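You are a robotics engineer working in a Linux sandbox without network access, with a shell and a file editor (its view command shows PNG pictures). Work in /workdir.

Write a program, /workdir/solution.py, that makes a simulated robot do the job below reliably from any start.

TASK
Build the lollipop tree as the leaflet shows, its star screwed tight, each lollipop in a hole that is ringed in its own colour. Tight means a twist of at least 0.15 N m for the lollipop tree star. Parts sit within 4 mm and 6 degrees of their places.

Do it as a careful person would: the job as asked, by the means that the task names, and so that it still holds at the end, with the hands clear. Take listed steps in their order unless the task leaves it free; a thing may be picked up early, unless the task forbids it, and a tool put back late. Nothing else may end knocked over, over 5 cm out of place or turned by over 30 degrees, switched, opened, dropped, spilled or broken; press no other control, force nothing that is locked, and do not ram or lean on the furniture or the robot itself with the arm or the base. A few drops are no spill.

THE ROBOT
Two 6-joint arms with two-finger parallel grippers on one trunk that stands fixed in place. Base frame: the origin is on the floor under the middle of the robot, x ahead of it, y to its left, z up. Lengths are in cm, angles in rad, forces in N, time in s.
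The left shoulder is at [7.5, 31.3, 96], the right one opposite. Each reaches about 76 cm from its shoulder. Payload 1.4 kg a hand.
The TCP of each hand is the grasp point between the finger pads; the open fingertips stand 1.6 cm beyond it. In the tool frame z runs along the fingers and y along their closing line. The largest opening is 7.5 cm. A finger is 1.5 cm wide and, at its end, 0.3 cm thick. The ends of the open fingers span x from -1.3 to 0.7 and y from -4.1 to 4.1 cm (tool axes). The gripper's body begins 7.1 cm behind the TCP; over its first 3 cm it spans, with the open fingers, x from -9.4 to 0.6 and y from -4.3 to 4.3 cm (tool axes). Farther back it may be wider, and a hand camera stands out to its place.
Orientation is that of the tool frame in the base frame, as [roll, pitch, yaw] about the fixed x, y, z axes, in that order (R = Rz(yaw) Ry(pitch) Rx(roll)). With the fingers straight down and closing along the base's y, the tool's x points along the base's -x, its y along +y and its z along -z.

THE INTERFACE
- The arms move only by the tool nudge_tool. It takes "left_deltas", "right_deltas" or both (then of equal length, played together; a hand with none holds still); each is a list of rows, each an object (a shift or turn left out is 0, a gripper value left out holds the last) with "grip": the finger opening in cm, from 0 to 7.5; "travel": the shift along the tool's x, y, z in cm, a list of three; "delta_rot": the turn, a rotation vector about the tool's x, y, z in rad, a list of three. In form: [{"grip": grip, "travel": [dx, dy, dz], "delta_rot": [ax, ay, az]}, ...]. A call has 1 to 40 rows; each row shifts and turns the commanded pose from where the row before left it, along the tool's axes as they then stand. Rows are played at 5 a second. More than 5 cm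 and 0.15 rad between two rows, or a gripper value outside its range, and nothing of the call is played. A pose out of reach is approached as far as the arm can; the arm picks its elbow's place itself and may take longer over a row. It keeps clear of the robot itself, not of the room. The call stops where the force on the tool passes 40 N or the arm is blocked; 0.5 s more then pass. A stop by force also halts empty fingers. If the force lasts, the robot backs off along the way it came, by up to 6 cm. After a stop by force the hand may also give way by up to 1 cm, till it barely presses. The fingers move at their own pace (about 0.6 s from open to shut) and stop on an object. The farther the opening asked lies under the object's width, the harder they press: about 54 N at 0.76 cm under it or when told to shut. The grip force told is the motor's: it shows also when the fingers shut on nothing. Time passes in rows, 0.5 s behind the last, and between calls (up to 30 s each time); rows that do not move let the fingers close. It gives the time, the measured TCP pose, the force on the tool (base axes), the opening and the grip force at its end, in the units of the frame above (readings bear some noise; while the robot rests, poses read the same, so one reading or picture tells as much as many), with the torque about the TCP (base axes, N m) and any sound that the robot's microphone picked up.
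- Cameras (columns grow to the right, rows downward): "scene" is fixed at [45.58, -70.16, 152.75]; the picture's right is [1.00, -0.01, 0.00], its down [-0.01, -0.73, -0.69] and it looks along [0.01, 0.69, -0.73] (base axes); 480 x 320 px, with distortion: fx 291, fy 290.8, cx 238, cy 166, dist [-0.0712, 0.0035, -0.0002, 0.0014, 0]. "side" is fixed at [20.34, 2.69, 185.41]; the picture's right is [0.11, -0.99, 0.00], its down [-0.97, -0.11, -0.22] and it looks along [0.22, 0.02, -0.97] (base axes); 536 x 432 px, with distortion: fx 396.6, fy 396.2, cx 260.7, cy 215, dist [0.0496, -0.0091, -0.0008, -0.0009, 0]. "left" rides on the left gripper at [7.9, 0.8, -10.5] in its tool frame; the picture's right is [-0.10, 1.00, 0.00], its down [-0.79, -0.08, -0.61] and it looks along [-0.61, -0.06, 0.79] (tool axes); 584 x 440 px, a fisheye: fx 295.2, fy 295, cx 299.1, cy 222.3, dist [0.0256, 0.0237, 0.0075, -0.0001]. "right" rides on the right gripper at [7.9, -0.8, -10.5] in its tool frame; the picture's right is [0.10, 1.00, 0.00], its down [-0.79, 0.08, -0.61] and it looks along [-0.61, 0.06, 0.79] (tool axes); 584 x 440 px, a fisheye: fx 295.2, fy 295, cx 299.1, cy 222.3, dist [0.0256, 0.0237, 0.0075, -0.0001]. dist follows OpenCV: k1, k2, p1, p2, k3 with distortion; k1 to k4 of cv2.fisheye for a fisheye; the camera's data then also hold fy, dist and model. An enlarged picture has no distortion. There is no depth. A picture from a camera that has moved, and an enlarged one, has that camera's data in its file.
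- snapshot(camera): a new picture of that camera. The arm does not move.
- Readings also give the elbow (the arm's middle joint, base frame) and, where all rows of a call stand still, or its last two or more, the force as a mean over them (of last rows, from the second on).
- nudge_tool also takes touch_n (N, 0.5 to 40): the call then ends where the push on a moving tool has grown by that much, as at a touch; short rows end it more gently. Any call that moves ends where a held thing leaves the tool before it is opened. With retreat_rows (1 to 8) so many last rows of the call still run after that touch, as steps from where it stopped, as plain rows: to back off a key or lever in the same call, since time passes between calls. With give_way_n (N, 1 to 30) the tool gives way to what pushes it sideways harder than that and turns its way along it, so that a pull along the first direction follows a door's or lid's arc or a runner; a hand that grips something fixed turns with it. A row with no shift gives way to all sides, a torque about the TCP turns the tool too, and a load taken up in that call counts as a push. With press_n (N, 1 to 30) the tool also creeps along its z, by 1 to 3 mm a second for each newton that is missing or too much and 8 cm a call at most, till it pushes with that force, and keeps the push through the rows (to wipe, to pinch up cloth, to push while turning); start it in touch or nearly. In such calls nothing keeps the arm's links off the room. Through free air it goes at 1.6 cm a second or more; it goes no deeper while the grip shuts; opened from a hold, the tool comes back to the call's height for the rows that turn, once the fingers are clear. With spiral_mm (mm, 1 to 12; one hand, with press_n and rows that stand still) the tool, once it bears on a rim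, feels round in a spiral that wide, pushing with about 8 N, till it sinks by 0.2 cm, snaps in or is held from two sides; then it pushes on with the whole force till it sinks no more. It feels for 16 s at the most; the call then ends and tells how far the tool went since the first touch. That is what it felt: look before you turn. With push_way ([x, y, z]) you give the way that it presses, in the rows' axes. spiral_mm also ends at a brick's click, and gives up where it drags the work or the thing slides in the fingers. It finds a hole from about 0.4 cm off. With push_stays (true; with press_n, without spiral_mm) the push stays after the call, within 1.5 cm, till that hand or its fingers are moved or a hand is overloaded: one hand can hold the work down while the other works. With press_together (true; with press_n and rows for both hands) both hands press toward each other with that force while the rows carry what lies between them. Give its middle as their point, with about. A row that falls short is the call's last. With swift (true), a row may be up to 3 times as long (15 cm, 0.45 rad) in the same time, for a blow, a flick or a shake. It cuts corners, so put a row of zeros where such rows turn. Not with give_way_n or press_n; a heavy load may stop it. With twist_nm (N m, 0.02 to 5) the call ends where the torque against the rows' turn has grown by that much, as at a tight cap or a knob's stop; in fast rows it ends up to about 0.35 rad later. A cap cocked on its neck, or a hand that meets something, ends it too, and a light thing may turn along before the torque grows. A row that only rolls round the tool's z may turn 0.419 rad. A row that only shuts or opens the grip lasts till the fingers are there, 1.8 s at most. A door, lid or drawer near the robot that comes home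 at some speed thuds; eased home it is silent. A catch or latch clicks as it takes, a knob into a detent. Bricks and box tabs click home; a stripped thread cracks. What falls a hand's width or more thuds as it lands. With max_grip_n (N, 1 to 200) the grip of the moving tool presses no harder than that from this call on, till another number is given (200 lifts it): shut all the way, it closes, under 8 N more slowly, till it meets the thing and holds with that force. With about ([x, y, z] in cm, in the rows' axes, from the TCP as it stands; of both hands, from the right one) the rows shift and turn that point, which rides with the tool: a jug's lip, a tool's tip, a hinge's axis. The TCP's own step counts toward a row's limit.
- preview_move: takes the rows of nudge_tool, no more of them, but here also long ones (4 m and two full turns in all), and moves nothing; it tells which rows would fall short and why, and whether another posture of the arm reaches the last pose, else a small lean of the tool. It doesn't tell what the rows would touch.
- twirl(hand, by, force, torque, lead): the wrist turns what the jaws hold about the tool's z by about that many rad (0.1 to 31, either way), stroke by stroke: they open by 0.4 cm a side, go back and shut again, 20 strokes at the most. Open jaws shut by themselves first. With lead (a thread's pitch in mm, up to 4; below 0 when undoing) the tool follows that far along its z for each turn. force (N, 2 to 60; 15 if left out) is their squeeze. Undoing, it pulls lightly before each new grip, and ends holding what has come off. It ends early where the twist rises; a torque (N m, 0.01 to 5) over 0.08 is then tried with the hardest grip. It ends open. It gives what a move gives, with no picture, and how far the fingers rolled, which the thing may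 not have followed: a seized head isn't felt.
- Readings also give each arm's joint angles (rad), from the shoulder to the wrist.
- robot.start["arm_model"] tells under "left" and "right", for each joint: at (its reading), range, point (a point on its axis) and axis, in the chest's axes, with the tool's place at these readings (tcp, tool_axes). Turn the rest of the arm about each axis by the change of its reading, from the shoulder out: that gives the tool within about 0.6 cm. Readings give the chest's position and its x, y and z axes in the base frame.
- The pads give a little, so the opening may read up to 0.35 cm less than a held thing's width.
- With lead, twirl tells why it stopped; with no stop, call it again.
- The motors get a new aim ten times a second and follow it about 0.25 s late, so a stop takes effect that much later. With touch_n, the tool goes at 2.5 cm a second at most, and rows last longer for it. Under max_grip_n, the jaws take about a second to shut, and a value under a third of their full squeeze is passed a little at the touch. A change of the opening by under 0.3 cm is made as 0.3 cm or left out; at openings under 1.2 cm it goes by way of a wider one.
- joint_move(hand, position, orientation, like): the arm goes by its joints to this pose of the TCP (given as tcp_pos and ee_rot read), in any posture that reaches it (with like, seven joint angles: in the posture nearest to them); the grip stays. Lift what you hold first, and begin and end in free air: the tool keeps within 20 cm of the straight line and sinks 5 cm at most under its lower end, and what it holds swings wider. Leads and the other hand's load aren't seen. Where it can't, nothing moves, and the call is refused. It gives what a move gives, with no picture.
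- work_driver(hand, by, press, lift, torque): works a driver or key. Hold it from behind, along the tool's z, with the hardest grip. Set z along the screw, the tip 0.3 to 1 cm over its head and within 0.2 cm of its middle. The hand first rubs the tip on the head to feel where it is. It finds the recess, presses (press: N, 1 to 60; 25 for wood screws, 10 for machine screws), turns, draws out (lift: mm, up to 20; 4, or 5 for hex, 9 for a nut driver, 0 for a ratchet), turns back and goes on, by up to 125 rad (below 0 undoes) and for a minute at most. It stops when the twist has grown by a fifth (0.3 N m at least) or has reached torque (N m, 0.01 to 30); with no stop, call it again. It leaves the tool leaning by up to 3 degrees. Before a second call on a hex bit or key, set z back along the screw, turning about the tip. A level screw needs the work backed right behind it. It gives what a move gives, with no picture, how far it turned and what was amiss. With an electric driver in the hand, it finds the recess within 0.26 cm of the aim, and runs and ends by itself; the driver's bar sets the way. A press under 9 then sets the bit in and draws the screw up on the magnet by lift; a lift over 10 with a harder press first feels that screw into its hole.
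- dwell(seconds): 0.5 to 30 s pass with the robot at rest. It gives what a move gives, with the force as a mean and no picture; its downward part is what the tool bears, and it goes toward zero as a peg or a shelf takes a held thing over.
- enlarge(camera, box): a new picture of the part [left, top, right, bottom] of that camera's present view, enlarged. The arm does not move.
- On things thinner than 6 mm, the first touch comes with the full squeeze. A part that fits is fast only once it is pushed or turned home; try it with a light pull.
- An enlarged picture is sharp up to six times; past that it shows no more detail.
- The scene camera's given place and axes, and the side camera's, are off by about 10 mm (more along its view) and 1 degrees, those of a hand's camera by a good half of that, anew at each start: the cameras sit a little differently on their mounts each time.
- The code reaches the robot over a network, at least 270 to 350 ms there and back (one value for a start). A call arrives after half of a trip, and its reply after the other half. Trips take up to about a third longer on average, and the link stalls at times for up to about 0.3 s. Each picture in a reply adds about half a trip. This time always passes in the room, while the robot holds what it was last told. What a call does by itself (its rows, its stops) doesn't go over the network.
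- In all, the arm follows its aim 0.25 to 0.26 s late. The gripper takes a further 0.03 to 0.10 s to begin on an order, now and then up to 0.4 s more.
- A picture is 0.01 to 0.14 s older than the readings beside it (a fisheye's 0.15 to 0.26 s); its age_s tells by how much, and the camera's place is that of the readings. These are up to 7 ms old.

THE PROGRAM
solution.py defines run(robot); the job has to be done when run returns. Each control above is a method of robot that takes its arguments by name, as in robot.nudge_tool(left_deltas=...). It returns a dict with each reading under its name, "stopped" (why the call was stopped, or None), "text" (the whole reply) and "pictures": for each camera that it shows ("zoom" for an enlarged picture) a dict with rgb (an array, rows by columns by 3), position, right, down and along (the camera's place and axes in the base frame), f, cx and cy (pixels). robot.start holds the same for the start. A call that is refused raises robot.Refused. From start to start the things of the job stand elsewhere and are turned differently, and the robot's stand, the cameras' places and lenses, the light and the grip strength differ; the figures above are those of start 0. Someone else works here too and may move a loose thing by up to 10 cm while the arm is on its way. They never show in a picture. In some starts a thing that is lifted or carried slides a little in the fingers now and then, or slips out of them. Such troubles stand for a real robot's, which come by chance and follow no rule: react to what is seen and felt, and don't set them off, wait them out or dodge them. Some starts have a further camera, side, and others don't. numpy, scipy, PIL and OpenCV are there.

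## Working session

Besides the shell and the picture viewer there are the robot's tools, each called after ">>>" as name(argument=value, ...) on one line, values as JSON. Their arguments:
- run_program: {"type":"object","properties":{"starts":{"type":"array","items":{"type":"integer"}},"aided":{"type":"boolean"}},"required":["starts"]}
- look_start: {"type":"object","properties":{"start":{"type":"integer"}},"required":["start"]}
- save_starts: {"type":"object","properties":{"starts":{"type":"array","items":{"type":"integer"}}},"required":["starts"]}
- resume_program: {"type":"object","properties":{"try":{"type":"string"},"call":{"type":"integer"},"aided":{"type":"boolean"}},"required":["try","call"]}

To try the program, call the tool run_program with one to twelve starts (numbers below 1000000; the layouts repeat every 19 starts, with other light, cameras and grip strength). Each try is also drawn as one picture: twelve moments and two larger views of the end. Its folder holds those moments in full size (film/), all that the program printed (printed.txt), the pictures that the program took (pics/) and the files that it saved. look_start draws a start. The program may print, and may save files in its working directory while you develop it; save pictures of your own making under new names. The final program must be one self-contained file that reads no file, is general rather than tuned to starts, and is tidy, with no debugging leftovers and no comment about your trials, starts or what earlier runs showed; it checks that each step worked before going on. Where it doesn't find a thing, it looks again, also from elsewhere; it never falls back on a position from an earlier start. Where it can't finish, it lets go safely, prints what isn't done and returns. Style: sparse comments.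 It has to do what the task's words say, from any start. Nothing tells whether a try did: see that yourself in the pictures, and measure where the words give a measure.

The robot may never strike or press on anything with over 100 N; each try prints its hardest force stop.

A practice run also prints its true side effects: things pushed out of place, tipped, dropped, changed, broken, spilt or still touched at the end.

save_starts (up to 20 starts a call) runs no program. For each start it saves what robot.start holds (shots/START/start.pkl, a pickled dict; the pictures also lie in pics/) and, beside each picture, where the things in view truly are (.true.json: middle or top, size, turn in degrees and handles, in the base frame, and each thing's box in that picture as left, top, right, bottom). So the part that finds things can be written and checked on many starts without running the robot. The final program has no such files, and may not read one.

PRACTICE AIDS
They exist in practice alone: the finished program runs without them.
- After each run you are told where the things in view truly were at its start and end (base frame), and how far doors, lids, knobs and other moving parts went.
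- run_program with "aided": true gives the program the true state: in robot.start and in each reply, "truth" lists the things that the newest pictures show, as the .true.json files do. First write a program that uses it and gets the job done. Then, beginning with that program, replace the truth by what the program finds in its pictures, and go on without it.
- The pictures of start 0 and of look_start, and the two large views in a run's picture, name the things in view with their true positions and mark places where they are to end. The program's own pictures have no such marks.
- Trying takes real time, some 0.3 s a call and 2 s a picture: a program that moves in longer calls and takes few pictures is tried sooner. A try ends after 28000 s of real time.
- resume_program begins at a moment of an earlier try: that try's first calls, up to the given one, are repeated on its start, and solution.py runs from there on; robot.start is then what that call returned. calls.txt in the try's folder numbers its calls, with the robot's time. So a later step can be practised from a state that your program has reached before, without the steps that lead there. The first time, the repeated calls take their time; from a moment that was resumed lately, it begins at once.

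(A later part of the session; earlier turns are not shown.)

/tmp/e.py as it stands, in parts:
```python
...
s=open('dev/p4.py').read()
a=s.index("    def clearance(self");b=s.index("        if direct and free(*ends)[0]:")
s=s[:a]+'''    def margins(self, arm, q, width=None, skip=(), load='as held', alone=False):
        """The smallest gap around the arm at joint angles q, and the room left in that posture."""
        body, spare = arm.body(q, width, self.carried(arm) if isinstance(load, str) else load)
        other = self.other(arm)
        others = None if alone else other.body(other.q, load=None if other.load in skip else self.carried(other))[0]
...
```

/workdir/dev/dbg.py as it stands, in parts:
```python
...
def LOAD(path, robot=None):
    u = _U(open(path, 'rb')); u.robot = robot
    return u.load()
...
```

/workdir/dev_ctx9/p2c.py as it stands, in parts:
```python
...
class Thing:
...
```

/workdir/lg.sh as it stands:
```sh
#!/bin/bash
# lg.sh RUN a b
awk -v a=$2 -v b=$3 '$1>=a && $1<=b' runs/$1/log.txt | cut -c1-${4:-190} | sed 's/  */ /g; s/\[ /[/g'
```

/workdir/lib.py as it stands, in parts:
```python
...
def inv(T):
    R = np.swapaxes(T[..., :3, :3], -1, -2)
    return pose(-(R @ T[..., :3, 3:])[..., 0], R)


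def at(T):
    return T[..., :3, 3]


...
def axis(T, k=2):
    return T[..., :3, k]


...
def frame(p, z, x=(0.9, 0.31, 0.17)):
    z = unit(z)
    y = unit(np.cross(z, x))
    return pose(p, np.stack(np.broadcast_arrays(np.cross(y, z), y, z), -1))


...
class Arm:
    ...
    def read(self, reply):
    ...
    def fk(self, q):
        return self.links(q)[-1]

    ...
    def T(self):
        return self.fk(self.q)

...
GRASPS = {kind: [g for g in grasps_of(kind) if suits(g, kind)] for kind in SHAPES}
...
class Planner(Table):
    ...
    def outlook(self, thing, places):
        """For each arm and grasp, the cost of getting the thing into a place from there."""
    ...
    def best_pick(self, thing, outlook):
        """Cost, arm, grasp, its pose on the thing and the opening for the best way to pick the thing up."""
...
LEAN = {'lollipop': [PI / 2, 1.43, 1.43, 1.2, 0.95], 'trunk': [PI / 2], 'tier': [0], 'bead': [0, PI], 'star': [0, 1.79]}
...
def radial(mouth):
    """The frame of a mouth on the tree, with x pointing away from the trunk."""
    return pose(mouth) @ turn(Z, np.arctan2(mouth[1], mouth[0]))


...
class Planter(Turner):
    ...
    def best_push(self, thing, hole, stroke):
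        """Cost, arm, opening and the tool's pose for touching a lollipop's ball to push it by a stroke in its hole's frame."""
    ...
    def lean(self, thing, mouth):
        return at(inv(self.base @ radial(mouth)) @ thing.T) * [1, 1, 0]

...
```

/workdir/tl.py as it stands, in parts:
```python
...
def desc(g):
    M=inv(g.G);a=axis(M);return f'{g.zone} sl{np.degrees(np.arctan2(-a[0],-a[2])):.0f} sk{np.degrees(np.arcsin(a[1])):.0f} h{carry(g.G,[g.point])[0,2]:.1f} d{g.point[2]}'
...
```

```bash
cd /workdir; cat dev/p4.py; sed -n 1,110p dev/p2c.py
```

```text
# ---------------------------------------------------------------- obstacles and paths

FAR = 3.0


class Solid:
    """A box or an upright cylinder with half sizes, grown by pad."""

    def __init__(self, T, half, pad=0.0, cylinder=False):
        self.T, self.half, self.pad, self.cylinder = T, np.array(half, float), pad, cylinder

    def moved(self, T):
        return Solid(T @ self.T, self.half, self.pad, self.cylinder)

    def distance(self, points):
        local = np.abs((points - at(self.T)) @ self.T[:3, :3])
        out = np.stack([norm(local[..., :2]), local[..., 2]], -1) - self.half[1:] if self.cylinder else local - self.half
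        return norm(np.maximum(out, 0)) + np.minimum(out.max(-1), 0) - self.pad


def block(low, high):
    return Solid(pose(np.add(low, high) / 2), np.subtract(high, low) / 2)


def drum(radius, z0, z1):
    return Solid(pose((z0 + z1) / 2 * Z), (radius, radius, (z1 - z0) / 2), cylinder=True)


def post(z0, z1):
    return block((-SQUARE / 2, -SQUARE / 2, z0), (SQUARE / 2, SQUARE / 2, z1))


SOLIDS = {
    'lollipop': [Solid(pose(), (0, 0, 0), BALL), drum(STICK, -TIP, 0)],
    'trunk': [drum(1.5, 0, BODY), post(-PEG, SHAFT), drum(0.3, SHAFT, ROD)],
    'tier': [drum(6, 0, DISC), drum(1.65, 0, HUB)],
    'bead': [drum(1.4, 0, BEAD)],
    'star': [drum(1.4, 0, 1.5), drum(0.9, 1.5, 2.75), drum(1.3, -0.56, 0.56).moved(pose(3.26 * Z) @ turn(X, PI / 2))]
            + [block((-0.2, -0.56, 0), (0.2, 0.56, 2.2)).moved(pose(3.26 * Z) @ turn(Y, k * 2 * PI / 5)) for k in range(5)],
}
FILLING = {
    'lollipop': np.vstack([[0, 0, 0, BALL], beads((0, 0, -1.6), (0, 0, 0.25 - TIP), 0.35, 0.25, 11)]),
    'trunk': np.vstack([beads((0, 0, 1.2), (0, 0, BODY - 1.2), 1.6, 1.6, 6), beads((0, 0, -0.8), (0, 0, SHAFT - 0.8), 0.85, 0.85, 11),
                        beads((0, 0, SHAFT), (0, 0, ROD - 0.3), 0.35, 0.35, 6)]),
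    'tier': np.vstack([np.c_[np.r_[circle(24, 5.1, 0.93), circle(12, 3.3, 0.93)], np.full(36, 1.0)], [0, 0, 1.5, 1.65]]),
    'bead': np.c_[tube(0.7, 0.7, BEAD - 0.7, 6), np.full(12, 0.75)],
    'star': np.vstack([np.c_[circle(6, 0.7, 0.75), np.full(6, 0.75)], [[0, 0, 3.26, 1.1]],
                       [[1.7 * np.sin(a), 0, 3.26 + 1.7 * np.cos(a), 0.65] for a in np.arange(5) * 2 * PI / 5]]),
}


def solids_of(thing, T=None):
    return [s.moved(thing.T if T is None else T) for s in SOLIDS[thing.kind]]


def gaps(balls, solids, others=None):
    """For each sphere, the gap to the nearest solid or other sphere, up to FAR."""
    flat = np.nan_to_num(balls.reshape(-1, 4))
    gap = np.full(len(flat), FAR)
    low, high = (flat[:, :3] - flat[:, 3:] - FAR).T.copy(), (flat[:, :3] + flat[:, 3:] + FAR).T.copy()
    lowest, highest = low.min(1, initial=np.inf), high.max(1, initial=-np.inf)

    def near(a, b):
        if (a > highest).any() or (b < lowest).any():
            return []
        k = np.flatnonzero((low[2] < b[2]) & (low[1] < b[1]) & (high[1] > a[1]))
        return k[(low[0, k] < b[0]) & (high[0, k] > a[0]) & (high[2, k] > a[2])]

    for solid in solids:
        extent = np.abs(solid.T[:3, :3]) @ solid.half + solid.pad
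        k = near(at(solid.T) - extent, at(solid.T) + extent)
        if len(k):
            gap[k] = np.minimum(gap[k], solid.distance(flat[k, :3]) - flat[k, 3])
    for group in [] if others is None else np.array_split(others, len(others) // 12 + 1):
        k = near((group[:, :3] - group[:, 3:]).min(0), (group[:, :3] + group[:, 3:]).max(0))
        if len(k):
            gap[k] = np.minimum(gap[k], (cdist(flat[k, :3], group[:, :3]) - group[:, 3]).min(1) - flat[k, 3])
    return gap.reshape(balls.shape[:-1])


class Room:
    """The two arms among the things and fixtures that are known."""

    def __init__(self, robot):
        self.arms = [Arm(robot, 'left'), Arm(robot, 'right')]
        self.random = np.random.default_rng(0)
        level = self.arms[0].shoulder[2]
        self.stand = [block((-30, -44, level - 16), (17.7, 44, level - 6)), block((-12, -7, level - 6), (6, 7, level + 90))]
        self.fixtures, self.things = [], []

    def other(self, arm):
        return self.arms[arm is self.arms[0]]

    def solids(self, skip=()):
        return self.stand + self.fixtures + [s for t in self.things if not t.holder and t not in skip for s in solids_of(t)]

    def carried(self, arm):
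        return spheres(inv(arm.hold), FILLING[arm.load.kind]) if arm.load else None

    def margins(self, arm, q, width=None, skip=(), load='as held', alone=False):
        """The smallest gap around the arm at joint angles q, and the room left in that posture."""
        body, spare = arm.body(q, width, self.carried(arm) if isinstance(load, str) else load)
        other = self.other(arm)
        others = None if alone else other.body(other.q, load=None if other.load in skip else self.carried(other))[0]
        return np.c_[gaps(body, self.solids(skip), others).min(-1), np.minimum(spare, 20 * leeway(q))]

    def clearance(self, arm, q, *details, **options):
        """The smallest gap around the arm at joint angles q; negative where they can't be taken."""
        q = np.asarray(q)
        gap = np.full(q.shape[:-1], -9.0)
        valid = leeway(q) > 0
        around, spare = self.margins(arm, q[valid].reshape(-1, 6), *details, **options).T
        gap[valid] = np.where(spare > 0, around, -9)
        return gap

    def route(self, arm, goal, width=None, direct=True, margin=1.5):
        """Joint angles that lead to the goal with room to spare, or None."""
        width = arm.width if arm.load else max(arm.width, width or 0)
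        ends = np.array([arm.q, goal])
        tight = self.margins(arm, ends, width) - 0.15
        marks = lambda q: carry(arm.fk(q), [[0, 0, 1], [9, 0, -11], [-9, 0, -7]])
        if tight[1, 0] < -0.6:
            return None

        def free(a, b):
            a, b = np.broadcast_arrays(np.atleast_2d(a), np.atleast_2d(b))
            good = np.ones(len(a), bool)
            count = int(np.abs(b - a).max() / 0.035) + 3
            for offset in range(3):
                if good.any():
                    q = (a[good] + (b - a)[good] * np.linspace(0, 1, count)[offset::3, None, None]).reshape(-1, 6)
                    away = norm(marks(q)[:, None] - marks(ends)).max(-1)
                    needed = np.minimum((tight + away[..., None] * [0.15, 0.05]).min(1), [margin, 0])
                    good[good] = (self.margins(arm, q, width) > needed).all(1).reshape(-1, good.sum()).all(0)
            return good

        if direct and free(*ends)[0]:
            return [goal]
        length = lambda a, b: np.abs(b - a).max(-1) + 0.3 * norm(b - a)
        trees = [[(0.0, [q])] for q in ends]
        for scatter in (0.2, 0.4, 0.8, 0.3, 0.6, 1.0):
            via = ends[0] + self.random.random((150, 1)) * (goal - ends[0]) + self.random.normal(0, scatter, (150, 6)) * [0.6, 0.6, 0.6, 1, 1, 1.5]
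            raised = [arm.ik(pose([dx, 0, dz]) @ arm.fk(q)) for q in ends for dx in (0, -6) for dz in (4, 9, 15)]
            via = np.vstack([via, *raised, arm.rest]) if direct and scatter == 0.2 else via
            via = via[(self.clearance(arm, via, width) > margin) & (leeway(via) > 0.03)]
            via = via[np.argsort(length(ends[0], via) + length(via, goal))][:50]
            for batch in np.array_split(via, len(via) // 10 + 1) if len(via) else []:
                grown = []
                for tree in trees:
                    tips, far = np.array([path[-1] for _, path in tree]), np.array([far for far, _ in tree])
                    onward = length(tips[:, None], batch)
                    nearest = np.argmin(onward + 0.6 * far[:, None], 0)
                    grown.append({k: (far[n] + onward[n, k], tree[n][1] + [batch[k]])
                                  for k, (n, good) in enumerate(zip(nearest, free(tips[nearest], batch))) if good})
                    tree += grown[-1].values()
                for k in sorted(set(grown[0]) & set(grown[1]), key=lambda k: grown[0][k][0] + grown[1][k][0]):
                    return grown[0][k][1][1:] + grown[1][k][1][-2::-1]
        return None

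    def go(self, arm, goal, width=None):
        if not self.reach(arm, goal, width):
            raise Trouble(f'the {arm.name} arm finds no way')

    def reach(self, arm, goal, width=None, polite=True):
        """Takes the arm to joint angles, if need be after the other arm has withdrawn; False if it doesn't get there."""
        direct = True
        for attempt in range(4 * (leeway(goal) > 0)):
            path = self.route(arm, goal, width, direct)
            if path is None and attempt == 0 and polite:
                self.park(self.other(arm))
                continue
            if path is None:
                LOG('   no route', arm.name, arm.q, goal, self.clearance(arm, [arm.q, goal]))  #D
                break
            ease = path[-1] + ([arm.q, *path][-2] - path[-1]) * min(0.5, 0.05 / (np.abs([arm.q, *path][-2] - path[-1]).max() + 1e-6))
            if arm.play([*path[:-1], ease, path[-1]], [1.0] * len(path) + [0.35], width, preview=True):
                off = norm(at(arm.T) - at(arm.fk(arm.aim)))
                LOG('   go', arm.name, len(path), at(arm.T), 'off', off) if off > 0.7 else 0  #D
                arm.aim = arm.aim + (arm.motors - arm.aim) * (1 if off > 1.2 else 0.2)
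                if off < 2.5:
                    return True
            direct = False
        return False

    def park(self, arm):
        if np.abs(arm.q - arm.rest).max() > 0.1:
            self.reach(arm, arm.rest, polite=False)

    def lookouts(self, arm, targets, near, far, count=1500, width=7.5):
        """Joint angles from which the arm's camera looks down at one of the targets."""
        rays = unit(np.c_[self.random.uniform(-0.7, 1.3, count), self.random.uniform(-1.2, 1.2, count), -np.ones(count)])
        eyes = np.atleast_2d(targets)[np.arange(count) % len(np.atleast_2d(targets))] - rays * self.random.uniform(near, far, (count, 1))
        q = arm.ik(frame(eyes, rays) @ turn(Z, self.random.uniform(-PI, PI, count)) @ turn(X, -0.33) @ inv(arm.eye))
        q = q[leeway(q) > 0.06]
        return q[self.clearance(arm, q, width) > 1.6]

    def look(self, arm, points=None, margin=2.2):
        """A picture, enlarged around the points if there are any."""
        view = arm.snapshot() if points is None else arm.zoom(points, margin)
        other = self.other(arm)
        view.others = other.body(other.q)[0]
        return view


# ---------------------------------------------------------------- finding the parts

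SWEETS = ['red', 'orange', 'green', 'blue', 'purple', 'pink']
PAINT = {'trunk': 'wood', 'tier': 'white', 'bead': 'teal', 'star': 'yellow'}
MIDDLE = {'lollipop': 0, 'trunk': BODY / 2, 'tier': DISC, 'bead': BEAD / 2, 'star': 2.3}


class Thing:
    def __init__(self, kind, T, colour=None):
        self.kind, self.T, self.colour = kind, T, colour or PAINT[kind]
        self.name, self.label = f'{colour} {kind}' if colour else kind, colour or kind
        self.pieces = [(self.colour if c is None else c, points) for c, points in SHAPES[kind]]
        self.holder, self.placed, self.failures = None, False, []

    @property
    def middle(self):
        return at(self.T) + MIDDLE[self.kind] * axis(self.T)

    @property
    def upright(self):
        return axis(self.T)[2] > 0.97 and not self.holder

    def showing(self, views):
        """The nearest views that show this thing's colour where it is taken to be."""
        def shows(view):
            patch = view.project(carry(frame(self.middle, self.middle - at(view.T)), circle(8, 0.7)))
            return np.mean((unlike(view.sample(view.tone, patch), self.colour) < 2.5) * view.sample(unhidden(view), patch)) > 0.4

        return sorted([v for v in views if norm(at(v.T) - self.middle) < 55 and shows(v)], key=lambda v: norm(at(v.T) - self.middle))[:6]


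def woodiness(view):
    def grade():
        u, v = view.tone[..., 0], view.tone[..., 1]
        return np.clip((u - 0.42) / 0.13, 0, 1) * (u < 0.9) * (np.abs(v - 0.2 * u) < 0.09)

    return view.kept('woodiness', grade)


class Census:
    """For each cell of a box of space, the share of the views that show each colour there."""
    STEP = 0.6

    def __init__(self, views, low, high):
        self.low, self.views = np.array(low), views
        axes = [np.arange(a, b, self.STEP, dtype=np.float32) for a, b in zip(low, high)]
        cells = np.stack(grid(*axes), 1)
        counts = np.zeros((len(COLOURS) + 2, len(cells)), np.float32)
        for view in views:
            near = np.flatnonzero(norm(cells - at(view.T)) < 48)
            px = np.rint(view.project(cells[near]))
            clear = view.sample(unhidden(view), px) > 0.5
            near, px = near[clear], px[clear]
            counts[view.sample(colours(view), px).astype(int), near] += 1
            counts[-1, near] += view.sample(woodiness(view), px)
        self.shares = (counts / np.maximum(counts[:-1].sum(0) + 0.5, 3)).reshape([-1] + [len(a) for a in axes])

    def share(self, colour):
        return self.shares[-1 if colour == 'wood' else COLOURS.index(colour)]

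    def peaks(self, colour, least, apart, most):
        level = ndimage.gaussian_filter(self.share(colour), 1.0, mode='constant')
        tops = np.argwhere((level > least) & (level == ndimage.maximum_filter(level, 3)))
        found = []
        for point in tops[np.argsort(-level[tuple(tops.T)])] * self.STEP + self.low:
            if len(found) < most and all(norm(point - p) > apart for p in found):
                found.append(point)
        return found

    def filled(self, colour, points):
        return ndimage.map_coordinates(self.share(colour), np.moveaxis((points - self.low) / self.STEP, -1, 0), order=1).mean(-1)


def stick_direction(views, colour, ball, ways):
    """Of the given directions from the ball, the one in which the views show a stick."""
    score = np.zeros(len(ways))
    for view in views:
        def ridge():
            blue = np.log(view.smooth[..., 2])
            crest = cv2.morphologyEx(blue, cv2.MORPH_TOPHAT, cv2.getStructuringElement(cv2.MORPH_ELLIPSE, (15, 15)))
            return cv2.GaussianBlur(np.clip(crest / 0.3, 0, 1) * (norm(view.tone[..., :2]) < 0.3), (0, 0), 1.2)

        shaft = view.project(ball + ways[:, None] * np.linspace(NECK + 0.2, TIP - 0.2, 14)[:, None])
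        length = np.sin(angle(ways, ball - at(view.T)))
        score += view.sample(view.kept('ridge', ridge), shaft).mean(1) * np.minimum(2 * length, 1)
        score += 0.3 * view.sample(painted(view, colour), view.project(ball + 1.8 * ways)) * (length > 0.75)
    return ways[np.argmax(score)]


def round_spots(view, colour):
    """Where balls of a colour would be that look like the round spots of this view."""
    def search():
        mask = ndimage.binary_fill_holes(cv2.morphologyEx(painted(view, colour), cv2.MORPH_CLOSE, np.ones((3, 3))) > 0)
        depth = cv2.distanceTransform(mask.astype(np.uint8), cv2.DIST_L2, cv2.DIST_MASK_PRECISE)
        peaks = np.argwhere((depth > 4) & (depth == cv2.dilate(depth, np.ones((11, 11)))))[:, ::-1]
        spots = []
        for px in peaks:
            E = frame(at(view.T), view.ray(px))
            cone = np.linspace(0.5, 1.7, 31) * depth[px[1], px[0]] / view.f[0]
            rays = unit(circle(24)[:, None] * cone[:, None] + Z)
            line = view.project(carry(E, rays))
            inside = view.sample(mask.astype(np.float32), line) > 0.5
            end = inside.argmin(1)
            good = ~inside.all(1) & (end > 0) & (view.sample(unhidden(view), line[np.arange(24), (end + 4).clip(0, 30)]) > 0.5)
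            rim, weight = rays[np.arange(24), end], good * 1.0
            for _ in range(6):
                m = np.linalg.lstsq(rim * weight[:, None], weight, rcond=None)[0]
                radius = np.arccos(1 / max(norm(m), 1 + 1e-6))
```

```bash
cd /workdir; export OMP_NUM_THREADS=1 OPENBLAS_NUM_THREADS=1; sed -n 110,300p dev/p2c.py | grep -n "def \|^class" ; sed -n '/^def find_lollipops/,/^def find_trunk/p' dev/p2c.py | head -70; sed -n '/def find(/,/def cover/p' dev/p5.py | head -40
```

```text
12:def find_balls(views, colour):
38:def lollipop_at(views, colour, ball, shown, ways):
49:def best_fit(kind, views, guesses):
63:def trunk_likeness(views, T):
85:def find_trunk(census, floor):
107:def extents(view, colour, point):
124:def find_small(census, kind):
149:def fit_rings(views, T, holes, spread, limits=(1.0, 0.3, 0.15)):
172:def find_tier(views, level):
    def find(self, name, views, around=None):
        """The things of this name that the views show, on the whole table or around a point, the surest first."""
        x, y = self.mat_size
        corners = carry(self.mat, brick([-x - 6, x + 16], [-y - 5, y + 18], [-1, 10]))
        low, high = corners.min(0), corners.max(0)
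        if around is not None:
            low, high = np.maximum(low, around - [16, 16, 20]), np.minimum(high, around + [16, 16, 20])
        if name in SWEETS:
            balls = sorted(find_balls(views, name), key=lambda b: -len(b[1]))
            return [lollipop_at(views, name, ball, shown, self.stick_ways(ball)) for ball, shown in balls
                    if (low - [0, 0, 2] < ball).all() and (ball < high).all() and base_solid(self.base).distance(ball) > 0.7]
        if name == 'tier':
            return [t for t in [find_tier(views, self.floor + DISC)] if t]
        if self.census is None or self.census.views is not views:
            self.census = Census(views, low, high)
        return [t for t in [find_trunk(self.census, self.floor) if name == 'trunk' else find_small(self.census, name)] if t]

    def stick_ways(self, ball):
        ways = directions(4000)
        tips = carry(inv(self.mat), ball + TIP * ways)
        overhang = tips[:, 1] < -self.mat_size[1] - 2
        if ball[2] > self.floor + 5:
            return ways[ways[:, 2] < -0.9]
        return ways[((tips[:, 2] > -MAT_HEIGHT) | overhang) & (ways[:, 2] < 0.75)]

    def search_base(self, level):
        for x, y in (45, 0), (45, 12), (45, -12), (56, 0), (34, 0), (45, 25), (45, -25):
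            for arm in self.arms:
                q = self.lookouts(arm, [x, y, level], 34, 40)
                if len(q) and self.reach(arm, q[np.argmax(-axis(arm.fk(q) @ arm.eye)[:, 2] - 0.2 * np.abs(q - arm.q).max(1))]):
                    view = self.look(arm)
                    spot = spot_base(view)
                    if spot:
                        self.views.append(view)
                        return spot[0]
                self.park(arm)
        raise Trouble('the base is not in sight')

    def circle_base(self, arm, count):
        """Takes pictures of the base in postures that differ as much as they can."""
```

```bash
cd /workdir; export OMP_NUM_THREADS=1 OPENBLAS_NUM_THREADS=1; sed -n '/^def lollipop_at/,/^def best_fit/p' dev/p2c.py; grep -n "def base_solid" -A4 dev/*.py; cat > t35.py <<'E'
exec(open('tl.py').read())
import time
for name in 'at648','at844','at1199':
    t,=LOAD(f'runs/057_start7/{name}.pkl')
    g=[x for x in t.things if x.label=='green' and not x.placed]
    print(name,[(x.label,at(inv(t.base)@x.T)) for x in t.things if x.placed and x.kind=='lollipop'].__len__(), at(t.base), [at(x.T) for x in g])
    ball=np.array([48.47,1.09,at(t.base)[2]+1.31])
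    for ax in [-.76,-.63,.16],[-.53,.69,.5]:
        th=Thing('lollipop',frame(ball,np.array(ax)),'green')
        t.things=[x for x in t.things if x not in g]+[th]
        slot=[s for s in t.slots if s.label=='green'][-1]
        o=t.outlook(th,[t.base@slot.home])
        t0=time.time();c,arm,gr,G,op=t.best_pick(th,o)
        print('  ',ax,c,arm and (arm.name,desc(gr),op,axis(th.T@G)),time.time()-t0)
        t.things.remove(th)
E
python t35.py
```

```text
def lollipop_at(views, colour, ball, shown, ways):
    near = [v for v in views if norm(at(v.T) - ball) < 48]
    thing = Thing('lollipop', frame(ball, -stick_direction(near, colour, ball, ways)), colour)
    shown = sorted(shown, key=lambda v: norm(at(v.T) - ball))[:5]
    pieces = thing.pieces + [('white', tube(STICK, -TIP, -NECK, 12))]
    thing.T, thing.quality = fit(shown, pieces, thing.T, [0.3, 0.3, 0.3, 0.05, 0.05, 1e-3], (0.3, 0.15, 0.1))
    if thing.upright:
        thing.T = pose(at(thing.T))
    return thing


def best_fit(kind, views, guesses):
dev/p5.py:9:def base_solid(T):
dev/p5.py-10-    return drum(10.5, -BASE_HEIGHT, 0).moved(T)
dev/p5.py-11-
dev/p5.py-12-
dev/p5.py-13-def top_view(views, points, ayes, noes, screen=None):
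at648 3 [48.41  6.73 77.57] [array([ 49.26, -31.15,  76.75]), array([ 56.34, -29.71,  82.8 ])]
   [-0.76, -0.63, 0.16] 23.900093957361964 ('left', 'ball sl30 sk0 h0.0 d0.85', np.float64(3.42), array([ 0.67,  0.41, -0.62])) 0.767425537109375
   [-0.53, 0.69, 0.5] 29.967580644949596 ('right', 'stick sl90 sk0 h-6.2 d1.2', np.float64(1.1800000000000002), array([ 0.18,  0.66, -0.72])) 0.7987115383148193
at844 4 [48.41  6.73 77.57] [array([48.47,  1.09, 78.74])]
   [-0.76, -0.63, 0.16] 23.900093957361964 ('left', 'ball sl30 sk0 h0.0 d0.85', np.float64(3.42), array([ 0.67,  0.41, -0.62])) 0.779888391494751
   [-0.53, 0.69, 0.5] 1000.0 None 0.8036971092224121
at1199 9 [48.41  6.73 77.57] [array([48.47,  1.09, 78.74])]
   [-0.76, -0.63, 0.16] 1000.0 None 0.9512636661529541
   [-0.53, 0.69, 0.5] 1000.0 None 0.9440438747406006
```

```bash
cd /workdir; export OMP_NUM_THREADS=1 OPENBLAS_NUM_THREADS=1; cat > t36.py <<'E'
exec(open('tl.py').read())
import time
t,=LOAD('runs/057_start2/at2375.pkl')
S=[s for s in t.slots if s.kind=='lollipop']
red=S[0];th=red.thing;th.failures=[]
o=dict.fromkeys(t.arms, np.array([g.finish for g in GRASPS['lollipop']]))
print(t.lean(th,red.mouth))
allt=list(t.things)
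for rem in [[]]+[[s] for s in S[1:5]+S[10:12]]+[[S[1],S[10]],[S[2],S[11]],[S[1],S[2]],S[1:]]:
    t.things=[x for x in allt if x not in [s.thing for s in rem]]
    c=t.best_pick(th,o)
    hole=t.base@radial(red.mouth)
    print([(s.label,s.mouth[:2]) for s in rem][:2],'pick',round(c[0],1),c[1] and (c[1].name,desc(c[2])),'push',[round(t.best_push(th,hole,np.array(w))[0],1) for w in ([.7,0,0],[0,.7,0])])
E
python t36.py
```

```text
[-0.66 -0.73  0.  ]
[] pick 1000.0 None push [1000.0, 1000.0]
[('purple', array([7.12, 5.17]))] pick 1000.0 None push [1000.0, 1000.0]
[('orange', array([ 7.12, -5.17]))] pick 1000.0 None push [1000.0, np.float64(7.4)]
[('blue', array([2.72, 8.37]))] pick 1000.0 None push [1000.0, 1000.0]
[('green', array([ 2.72, -8.37]))] pick 1000.0 None push [1000.0, 1000.0]
[('pink', array([3.25, 3.25]))] pick 1000.0 None push [1000.0, 1000.0]
[('pink', array([ 3.25, -3.25]))] pick 1000.0 None push [1000.0, 1000.0]
[('purple', array([7.12, 5.17])), ('pink', array([3.25, 3.25]))] pick 1000.0 None push [1000.0, 1000.0]
[('orange', array([ 7.12, -5.17])), ('pink', array([ 3.25, -3.25]))] pick 20.2 ('right', 'ball sl20 sk40 h0.0 d0.9') push [1000.0, np.float64(7.4)]
[('purple', array([7.12, 5.17])), ('orange', array([ 7.12, -5.17]))] pick 1000.0 None push [1000.0, np.float64(7.4)]
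[('purple', array([7.12, 5.17])), ('orange', array([ 7.12, -5.17]))] pick 13.8 ('right', 'ball sl10 sk40 h0.0 d0.9') push [1000.0, np.float64(3.7)]
```

```bash
cd /workdir; cat > drift.py <<'E'
import re,sys,glob,numpy as np
np.set_printoptions(precision=2,suppress=True)
V=lambda s:[np.array(x.split(),float) for x in re.findall(r'\[([-0-9. ]+)\]',s)]
for r in sys.argv[1:]:
  for f in sorted(glob.glob(f'runs/{r}*/log.txt')):
    last=None;st={};cur=None;out=[]
    for l in open(f):
        if 'ROUND' in l: break
        if ' LEAN ' in l: v=V(l.split('truth')[0]);last=v[0][:2] if v else None
        if 'FILLED' in l and last is not None: cur=tuple(V(l)[0]);st[cur]=last;last=None
        if 'PUSHED' in l: st[cur]=V(l)[0][:2]
        if ' LEAN ' in l and cur and cur[0]>6 and False: st[cur]=last
        if 'SEEN' in l:
            v=V(l);m=tuple(v[0])
            if m in st and m[2]==0: out.append(f'{m[0]:.0f},{m[1]:.0f}:{st[m][0]:+.1f},{st[m][1]:+.1f}>{v[1][0]:+.1f},{v[1][1]:+.1f}');del st[m]
    print(f[5:16],' | '.join(out))
E
python drift.py 054 056 057
```

```text
054_start11 9,0:+0.6,+0.1>+0.6,-0.1 | 7,5:+0.6,+0.2>+0.7,+0.5 | 7,-5:+0.5,+0.2>+0.6,+0.1 | 3,8:+0.6,+0.1>+0.6,-0.2 | 3,-8:+0.6,-0.2>+0.6,-0.4 | -3,8:+0.5,-0.1>+0.6,-0.2 | -3,-8:+0.7,-0.1>+0.7,-0.1 | -7,5:+0.7,+0.2>+0.7,+0.3 | -7,-5:+0.4,+0.1>+0.6,+0.2 | -9,0:+0.6,-0.0>+0.7,-0.1
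054_start16 9,0:+0.6,-0.1>+0.7,-0.3 | 7,5:-0.1,-0.7>-0.0,-0.8 | 7,-5:+0.6,+0.2>+0.7,+0.3 | 3,8:+0.7,+0.7>+0.7,+0.7 | 3,-8:+0.6,-0.7>+0.7,-0.6 | -3,8:+0.6,-0.0>+0.7,-0.0 | -3,-8:+0.5,+0.0>+0.7,+0.1 | -7,5:+0.6,+0.0>+0.6,-0.0 | -7,-5:-0.5,-0.1>-0.6,-0.1 | -9,0:+0.6,-0.0>+0.6,-0.1
054_start2/ 
054_start6/ 9,0:-0.5,-0.2>-0.6,-0.6 | 7,5:+0.6,+0.0>+0.7,-0.7 | 7,-5:+0.6,+0.0>+0.7,+0.2 | 3,8:+0.5,+0.1>+0.6,+0.2 | 3,-8:+0.5,-0.0>+0.6,-0.2 | -3,8:-0.7,+0.5>-0.6,+0.6 | -3,-8:+0.7,-0.0>+0.7,-0.1 | -7,5:-0.5,-0.6>-0.6,-0.6 | -7,-5:-0.1,+0.5>-0.1,+0.6 | -9,0:-0.1,-0.4>-0.1,-0.7
056_start0/ 
056_start13 9,0:+0.0,-0.5>-0.1,-0.7 | 7,5:+0.7,+0.1>+0.7,+0.6 | 7,-5:+0.6,+0.1>+0.6,+0.1 | 3,8:+0.7,+0.2>+0.7,+0.2 | 3,-8:-0.1,+0.1>+0.5,+0.2 | -3,8:+0.6,+0.1>+0.6,+0.2 | -3,-8:+0.5,-0.6>+0.6,-0.6 | -7,5:+0.7,+0.2>+0.7,+0.2 | -7,-5:+0.6,-0.1>+0.6,-0.3 | -9,0:+0.3,+0.1>+0.7,-0.1
056_start15 9,0:+0.1,+0.3>-0.2,+0.8 | 7,5:+0.6,-0.1>+0.6,-0.6 | 7,-5:+0.6,+0.1>+0.6,+0.5 | 3,8:+0.7,+0.0>+0.7,-0.6 | 3,-8:+0.6,-0.5>-0.6,-0.6 | -3,8:+0.6,+0.2>+0.6,-0.6 | -3,-8:-0.8,-0.7>-0.7,+0.4 | -7,5:+0.6,-0.0>-0.6,-0.6 | -7,-5:+0.6,-0.1>-0.4,+0.6 | -9,0:-0.6,+0.1>-0.6,+0.1
056_start7/ 9,0:+0.0,+0.5>-0.6,+0.7 | 7,5:+0.1,+0.6>-0.1,+0.7 | 7,-5:+0.6,+0.0>-0.4,+0.6 | 3,-8:+0.5,+0.2>-0.5,+0.7 | -3,8:+0.5,+0.1>+0.7,+0.7 | -3,-8:-0.7,-0.6>-0.5,-0.6 | -7,5:+0.6,+0.0>+0.6,+0.2 | -7,-5:+0.0,-0.7>+0.1,-0.7 | -9,0:+0.4,-0.0>+0.6,-0.0
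057_start0/ 9,0:-0.1,+0.6>-0.3,+0.7 | 7,5:+0.6,+0.1>+0.6,+0.6 | 7,-5:+0.6,+0.0>+0.6,+0.1 | 3,8:+0.6,+0.2>+0.6,+0.6 | 3,-8:+0.6,-0.2>+0.6,-0.6 | -3,8:+0.7,+0.1>+0.7,+0.1 | -3,-8:+0.6,-0.1>+0.7,-0.1 | -7,5:+0.7,+0.7>+0.7,+0.7 | -7,-5:+0.3,-0.1>+0.6,-0.1 | -9,0:+0.5,+0.0>+0.6,+0.1
057_start15 9,0:-0.6,+0.0>-0.7,+0.1 | 7,5:+0.3,+0.1>+0.6,+0.6 | 7,-5:+0.4,+0.1>+0.7,+0.1 | 3,8:+0.7,+0.3>+0.7,+0.7 | 3,-8:+0.0,-0.6>+0.2,-0.7 | -3,8:+0.7,+0.7>+0.7,+0.7 | -3,-8:+0.6,-0.6>+0.6,-0.6 | -7,5:+0.6,+0.1>+0.6,-0.1 | -7,-5:+0.4,+0.5>+0.6,+0.6 | -9,0:+0.6,+0.1>+0.6,+0.2
057_start2/ 9,0:+0.0,-0.6>-0.4,-0.7 | 7,5:+0.6,+0.0>+0.6,+0.6 | 7,-5:+0.0,+0.7>+0.1,+0.7 | 3,8:+0.6,+0.1>+0.6,+0.2 | 3,-8:+0.7,-0.1>+0.7,-0.1 | -3,8:+0.6,-0.0>+0.6,+0.1 | -3,-8:+0.6,-0.5>+0.6,-0.5 | -7,5:+0.7,-0.2>+0.7,-0.2 | -7,-5:+0.6,-0.5>+0.6,-0.6 | -9,0:+0.6,+0.0>+0.6,+0.6
057_start7/ 9,0:+0.1,+0.5>+0.1,+0.7 | 7,5:-0.1,-0.6>-0.0,-0.5 | 7,-5:+0.6,+0.1>+0.6,-0.6 | 3,8:+0.6,+0.4>+0.7,+0.4 | 3,-8:+0.7,-0.1>+0.7,-0.2 | -3,-8:+0.6,+0.0>+0.6,+0.1 | -7,5:+0.7,+0.0>+0.8,+0.1 | -7,-5:+0.6,-0.1>+0.7,-0.2 | -9,0:+0.6,+0.1>+0.6,+0.1
```

```bash
cd /workdir; grep "   tree" runs/057_start15/log.txt | sed 's/\[/ /g; s/\]/ /g' | awk '$1>500 && $1<1410 {printf "%s:%.1f,%.1f ", $1,$3,$4}' | fold -w 200; echo; ./lg.sh 057_start15 800 830 150 | grep -v evidence
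```

```text
544:0.0,-0.1 554:0.1,-0.0 558:-0.0,-0.1 561:-0.1,0.1 567:0.0,-0.1 569:0.0,-0.1 571:0.1,-0.0 574:0.1,-0.1 686:0.1,0.1 692:0.0,0.1 696:0.1,0.1 719:-0.5,-0.2 721:-0.4,-0.2 730:-0.7,-0.2 734:-0.6,-0.4 752
:-0.3,-0.2 754:-0.3,-0.2 760:-0.4,-0.3 764:-0.4,-0.1 815:-0.6,-0.2 859:-0.7,-0.3 862:-0.7,-0.3 874:-0.8,-0.3 882:-0.7,-0.2 926:-0.4,-0.1 928:-0.4,-0.1 934:-0.4,-0.1 938:-0.4,-0.1 975:-0.6,-0.1 977:-0.
6,-0.0 982:-0.6,-0.1 986:-0.6,-0.1 1089:-0.4,-0.1 1091:-0.4,-0.1 1097:-0.4,-0.1 1101:-0.4,-0.0 1119:-0.7,0.0 1121:-0.7,0.0 1132:-0.6,0.1 1136:-0.7,0.0 1172:-0.5,0.0 1184:-0.5,-0.0 1188:-0.6,0.1 1210:-
0.7,-0.3 1212:-0.8,-0.3 1218:-0.8,-0.2 1222:-0.8,-0.2 1244:-1.2,-0.2 1246:-1.2,-0.1 1252:-1.2,-0.2 1256:-1.2,-0.2 1300:-0.6,0.2 1302:-0.6,0.1 1308:-0.6,0.3 1312:-0.6,0.3 1347:-1.3,0.4 1349:-1.2,0.5 13
55:-1.3,0.5 1359:-1.3,0.4 1391:-0.9,-0.5 1391:-1.0,-0.5 1391:-1.0,-0.1 1391:-1.0,-0.2 1391:-0.7,-0.5 1391:-0.8,-0.0 1391:-0.8,-0.2 1391:-0.9,-0.4 1391:-1.0,-0.4 1391:-1.2,-0.4 1391:-1.0,-0.5 1391:-1.1
,-0.2 1391:-0.7,0.1 1391:-0.6,-0.3 1391:-0.8,0.0 1391:-0.8,-0.1 1391:-1.1,-0.3 1391:-1.2,-0.1 1391:-0.7,0.0 1391:-0.8,0.2 1391:-0.7,0.2 1391:-1.2,0.1 1391:-1.1,-0.1 1391:-1.1,-0.2 1391:-1.3,-0.1 1391:
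-0.8,0.1 1391:-0.8,0.2 1391:-0.8,0.3 1391:-1.1,0.2 1391:-1.0,-0.0 1391:-1.0,-0.1 1391:-1.1,0.1 1391:-0.9,0.2 1391:-1.0,0.2 1391:-0.9,0.3 1391:-1.0,0.3 
802 hold green lollipop left [-0.21 -0.06 0.88] [-0.41 0.61 -0.67] moved [-0.07 -0.06 -0.02] 2.54 q 0.79
804 setting 1.63 1.4 least 0.58
807 to [0.08 -0.09 0.9 ] tip [0.18 0.07 0.81] tilt [0.56 -0.14 -0.06] F [0.6 -1.9 1.6]
809 hold green lollipop left [-0.21 0.01 0.9 ] [-0.41 0.62 -0.67] moved [-0. 0.08 0.02] 0.63 q 0.26
815 hold green lollipop left [-0.2 0.02 0.89] [-0.41 0.61 -0.68] moved [0.01 0. -0.01] 0.66 q 0.26
815 tree [-0.59 -0.2 0.09] [-0.01 -0.38 -0.59] q 0.68
816 to [0.08 -0.09 0.9 ] tip [-0.15 -0.38 0.13] tilt [-0.75 -0.43 0.01] F [3.4 -4.2 -0.5]
818 hold green lollipop left [-0.17 -0.02 0.91] [-0.41 0.61 -0.68] moved [0.03 -0.04 0.01] 0.0 q 0.19
824 hold green lollipop left [-0.17 -0.02 0.91] [-0.41 0.61 -0.68] moved [0.03 -0.04 0.01] 0.0 q 0.19
825 TROUBLE Lost('the green lollipop got lost') 
825 set aside green lollipop [33.99 35.28 76.71] [-0.06 0.99 0.14] 2.48
```

```bash
cd /workdir; export OMP_NUM_THREADS=1 OPENBLAS_NUM_THREADS=1; cp -r dev dev_ctx10; grep -n "^class .*Trouble\|^class Lost\|^class Shifted" -A4 dev/p1.py; python - <<'E'
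exec(open('tl.py').read())
t,=LOAD('runs/057_start2/at2375.pkl');a=t.arms[0]
q=np.array([0,.3,1.2,1.,0,0]);print(at(a.fk(q)),at(a.fk(q+[0,.02,0,0,0,0])))
print([(at(inv(t.mat)@s.T),s.half) for s in t.fixtures])
E
```

```text
16:class Trouble(Exception):
17-    """A step did not work."""
18-
19-
20:class Lost(Trouble):
21-    """A thing is not where it was taken to be."""
22-
23-    def __init__(self, thing):
24-        super().__init__(f'the {thing.name} got lost')
--
28:class Shifted(Trouble):
29-    """The tree has moved."""
30-
31-
32-# ---------------------------------------------------------------- geometry
[ 51.94  28.94 107.79] [ 52.16  28.93 106.91]
[(array([ 0. ,  0. , -1.5]), array([15.95, 43.02,  1.5 ])), (array([18.  , 23.5 , -4.45]), array([37.95, 69.52,  3.55])), (array([ 36.7 , -74.52,  20.  ]), array([19.25, 28.5 , 90.  ])), (array([47.95, -5.  , 20.  ]), array([ 8.  , 98.02, 90.  ])), (array([ 37.83, -17.56,   9.59]), array([18.  , 22.98, 12.75])), (array([ 11.63, -27.63,   1.15]), array([ 1.4 , 10.79,  1.15])), (array([11.61, 27.58,  1.15]), array([ 1.39, 10.79,  1.15])), (array([ 4.65, 24.57,  1.15]), array([1.41, 7.79, 1.15])), (array([  4.64, -24.62,   1.15]), array([1.39, 7.77, 1.15])), (array([-6.95, 17.88,  1.15]), array([2.6 , 2.49, 1.15]))]
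```

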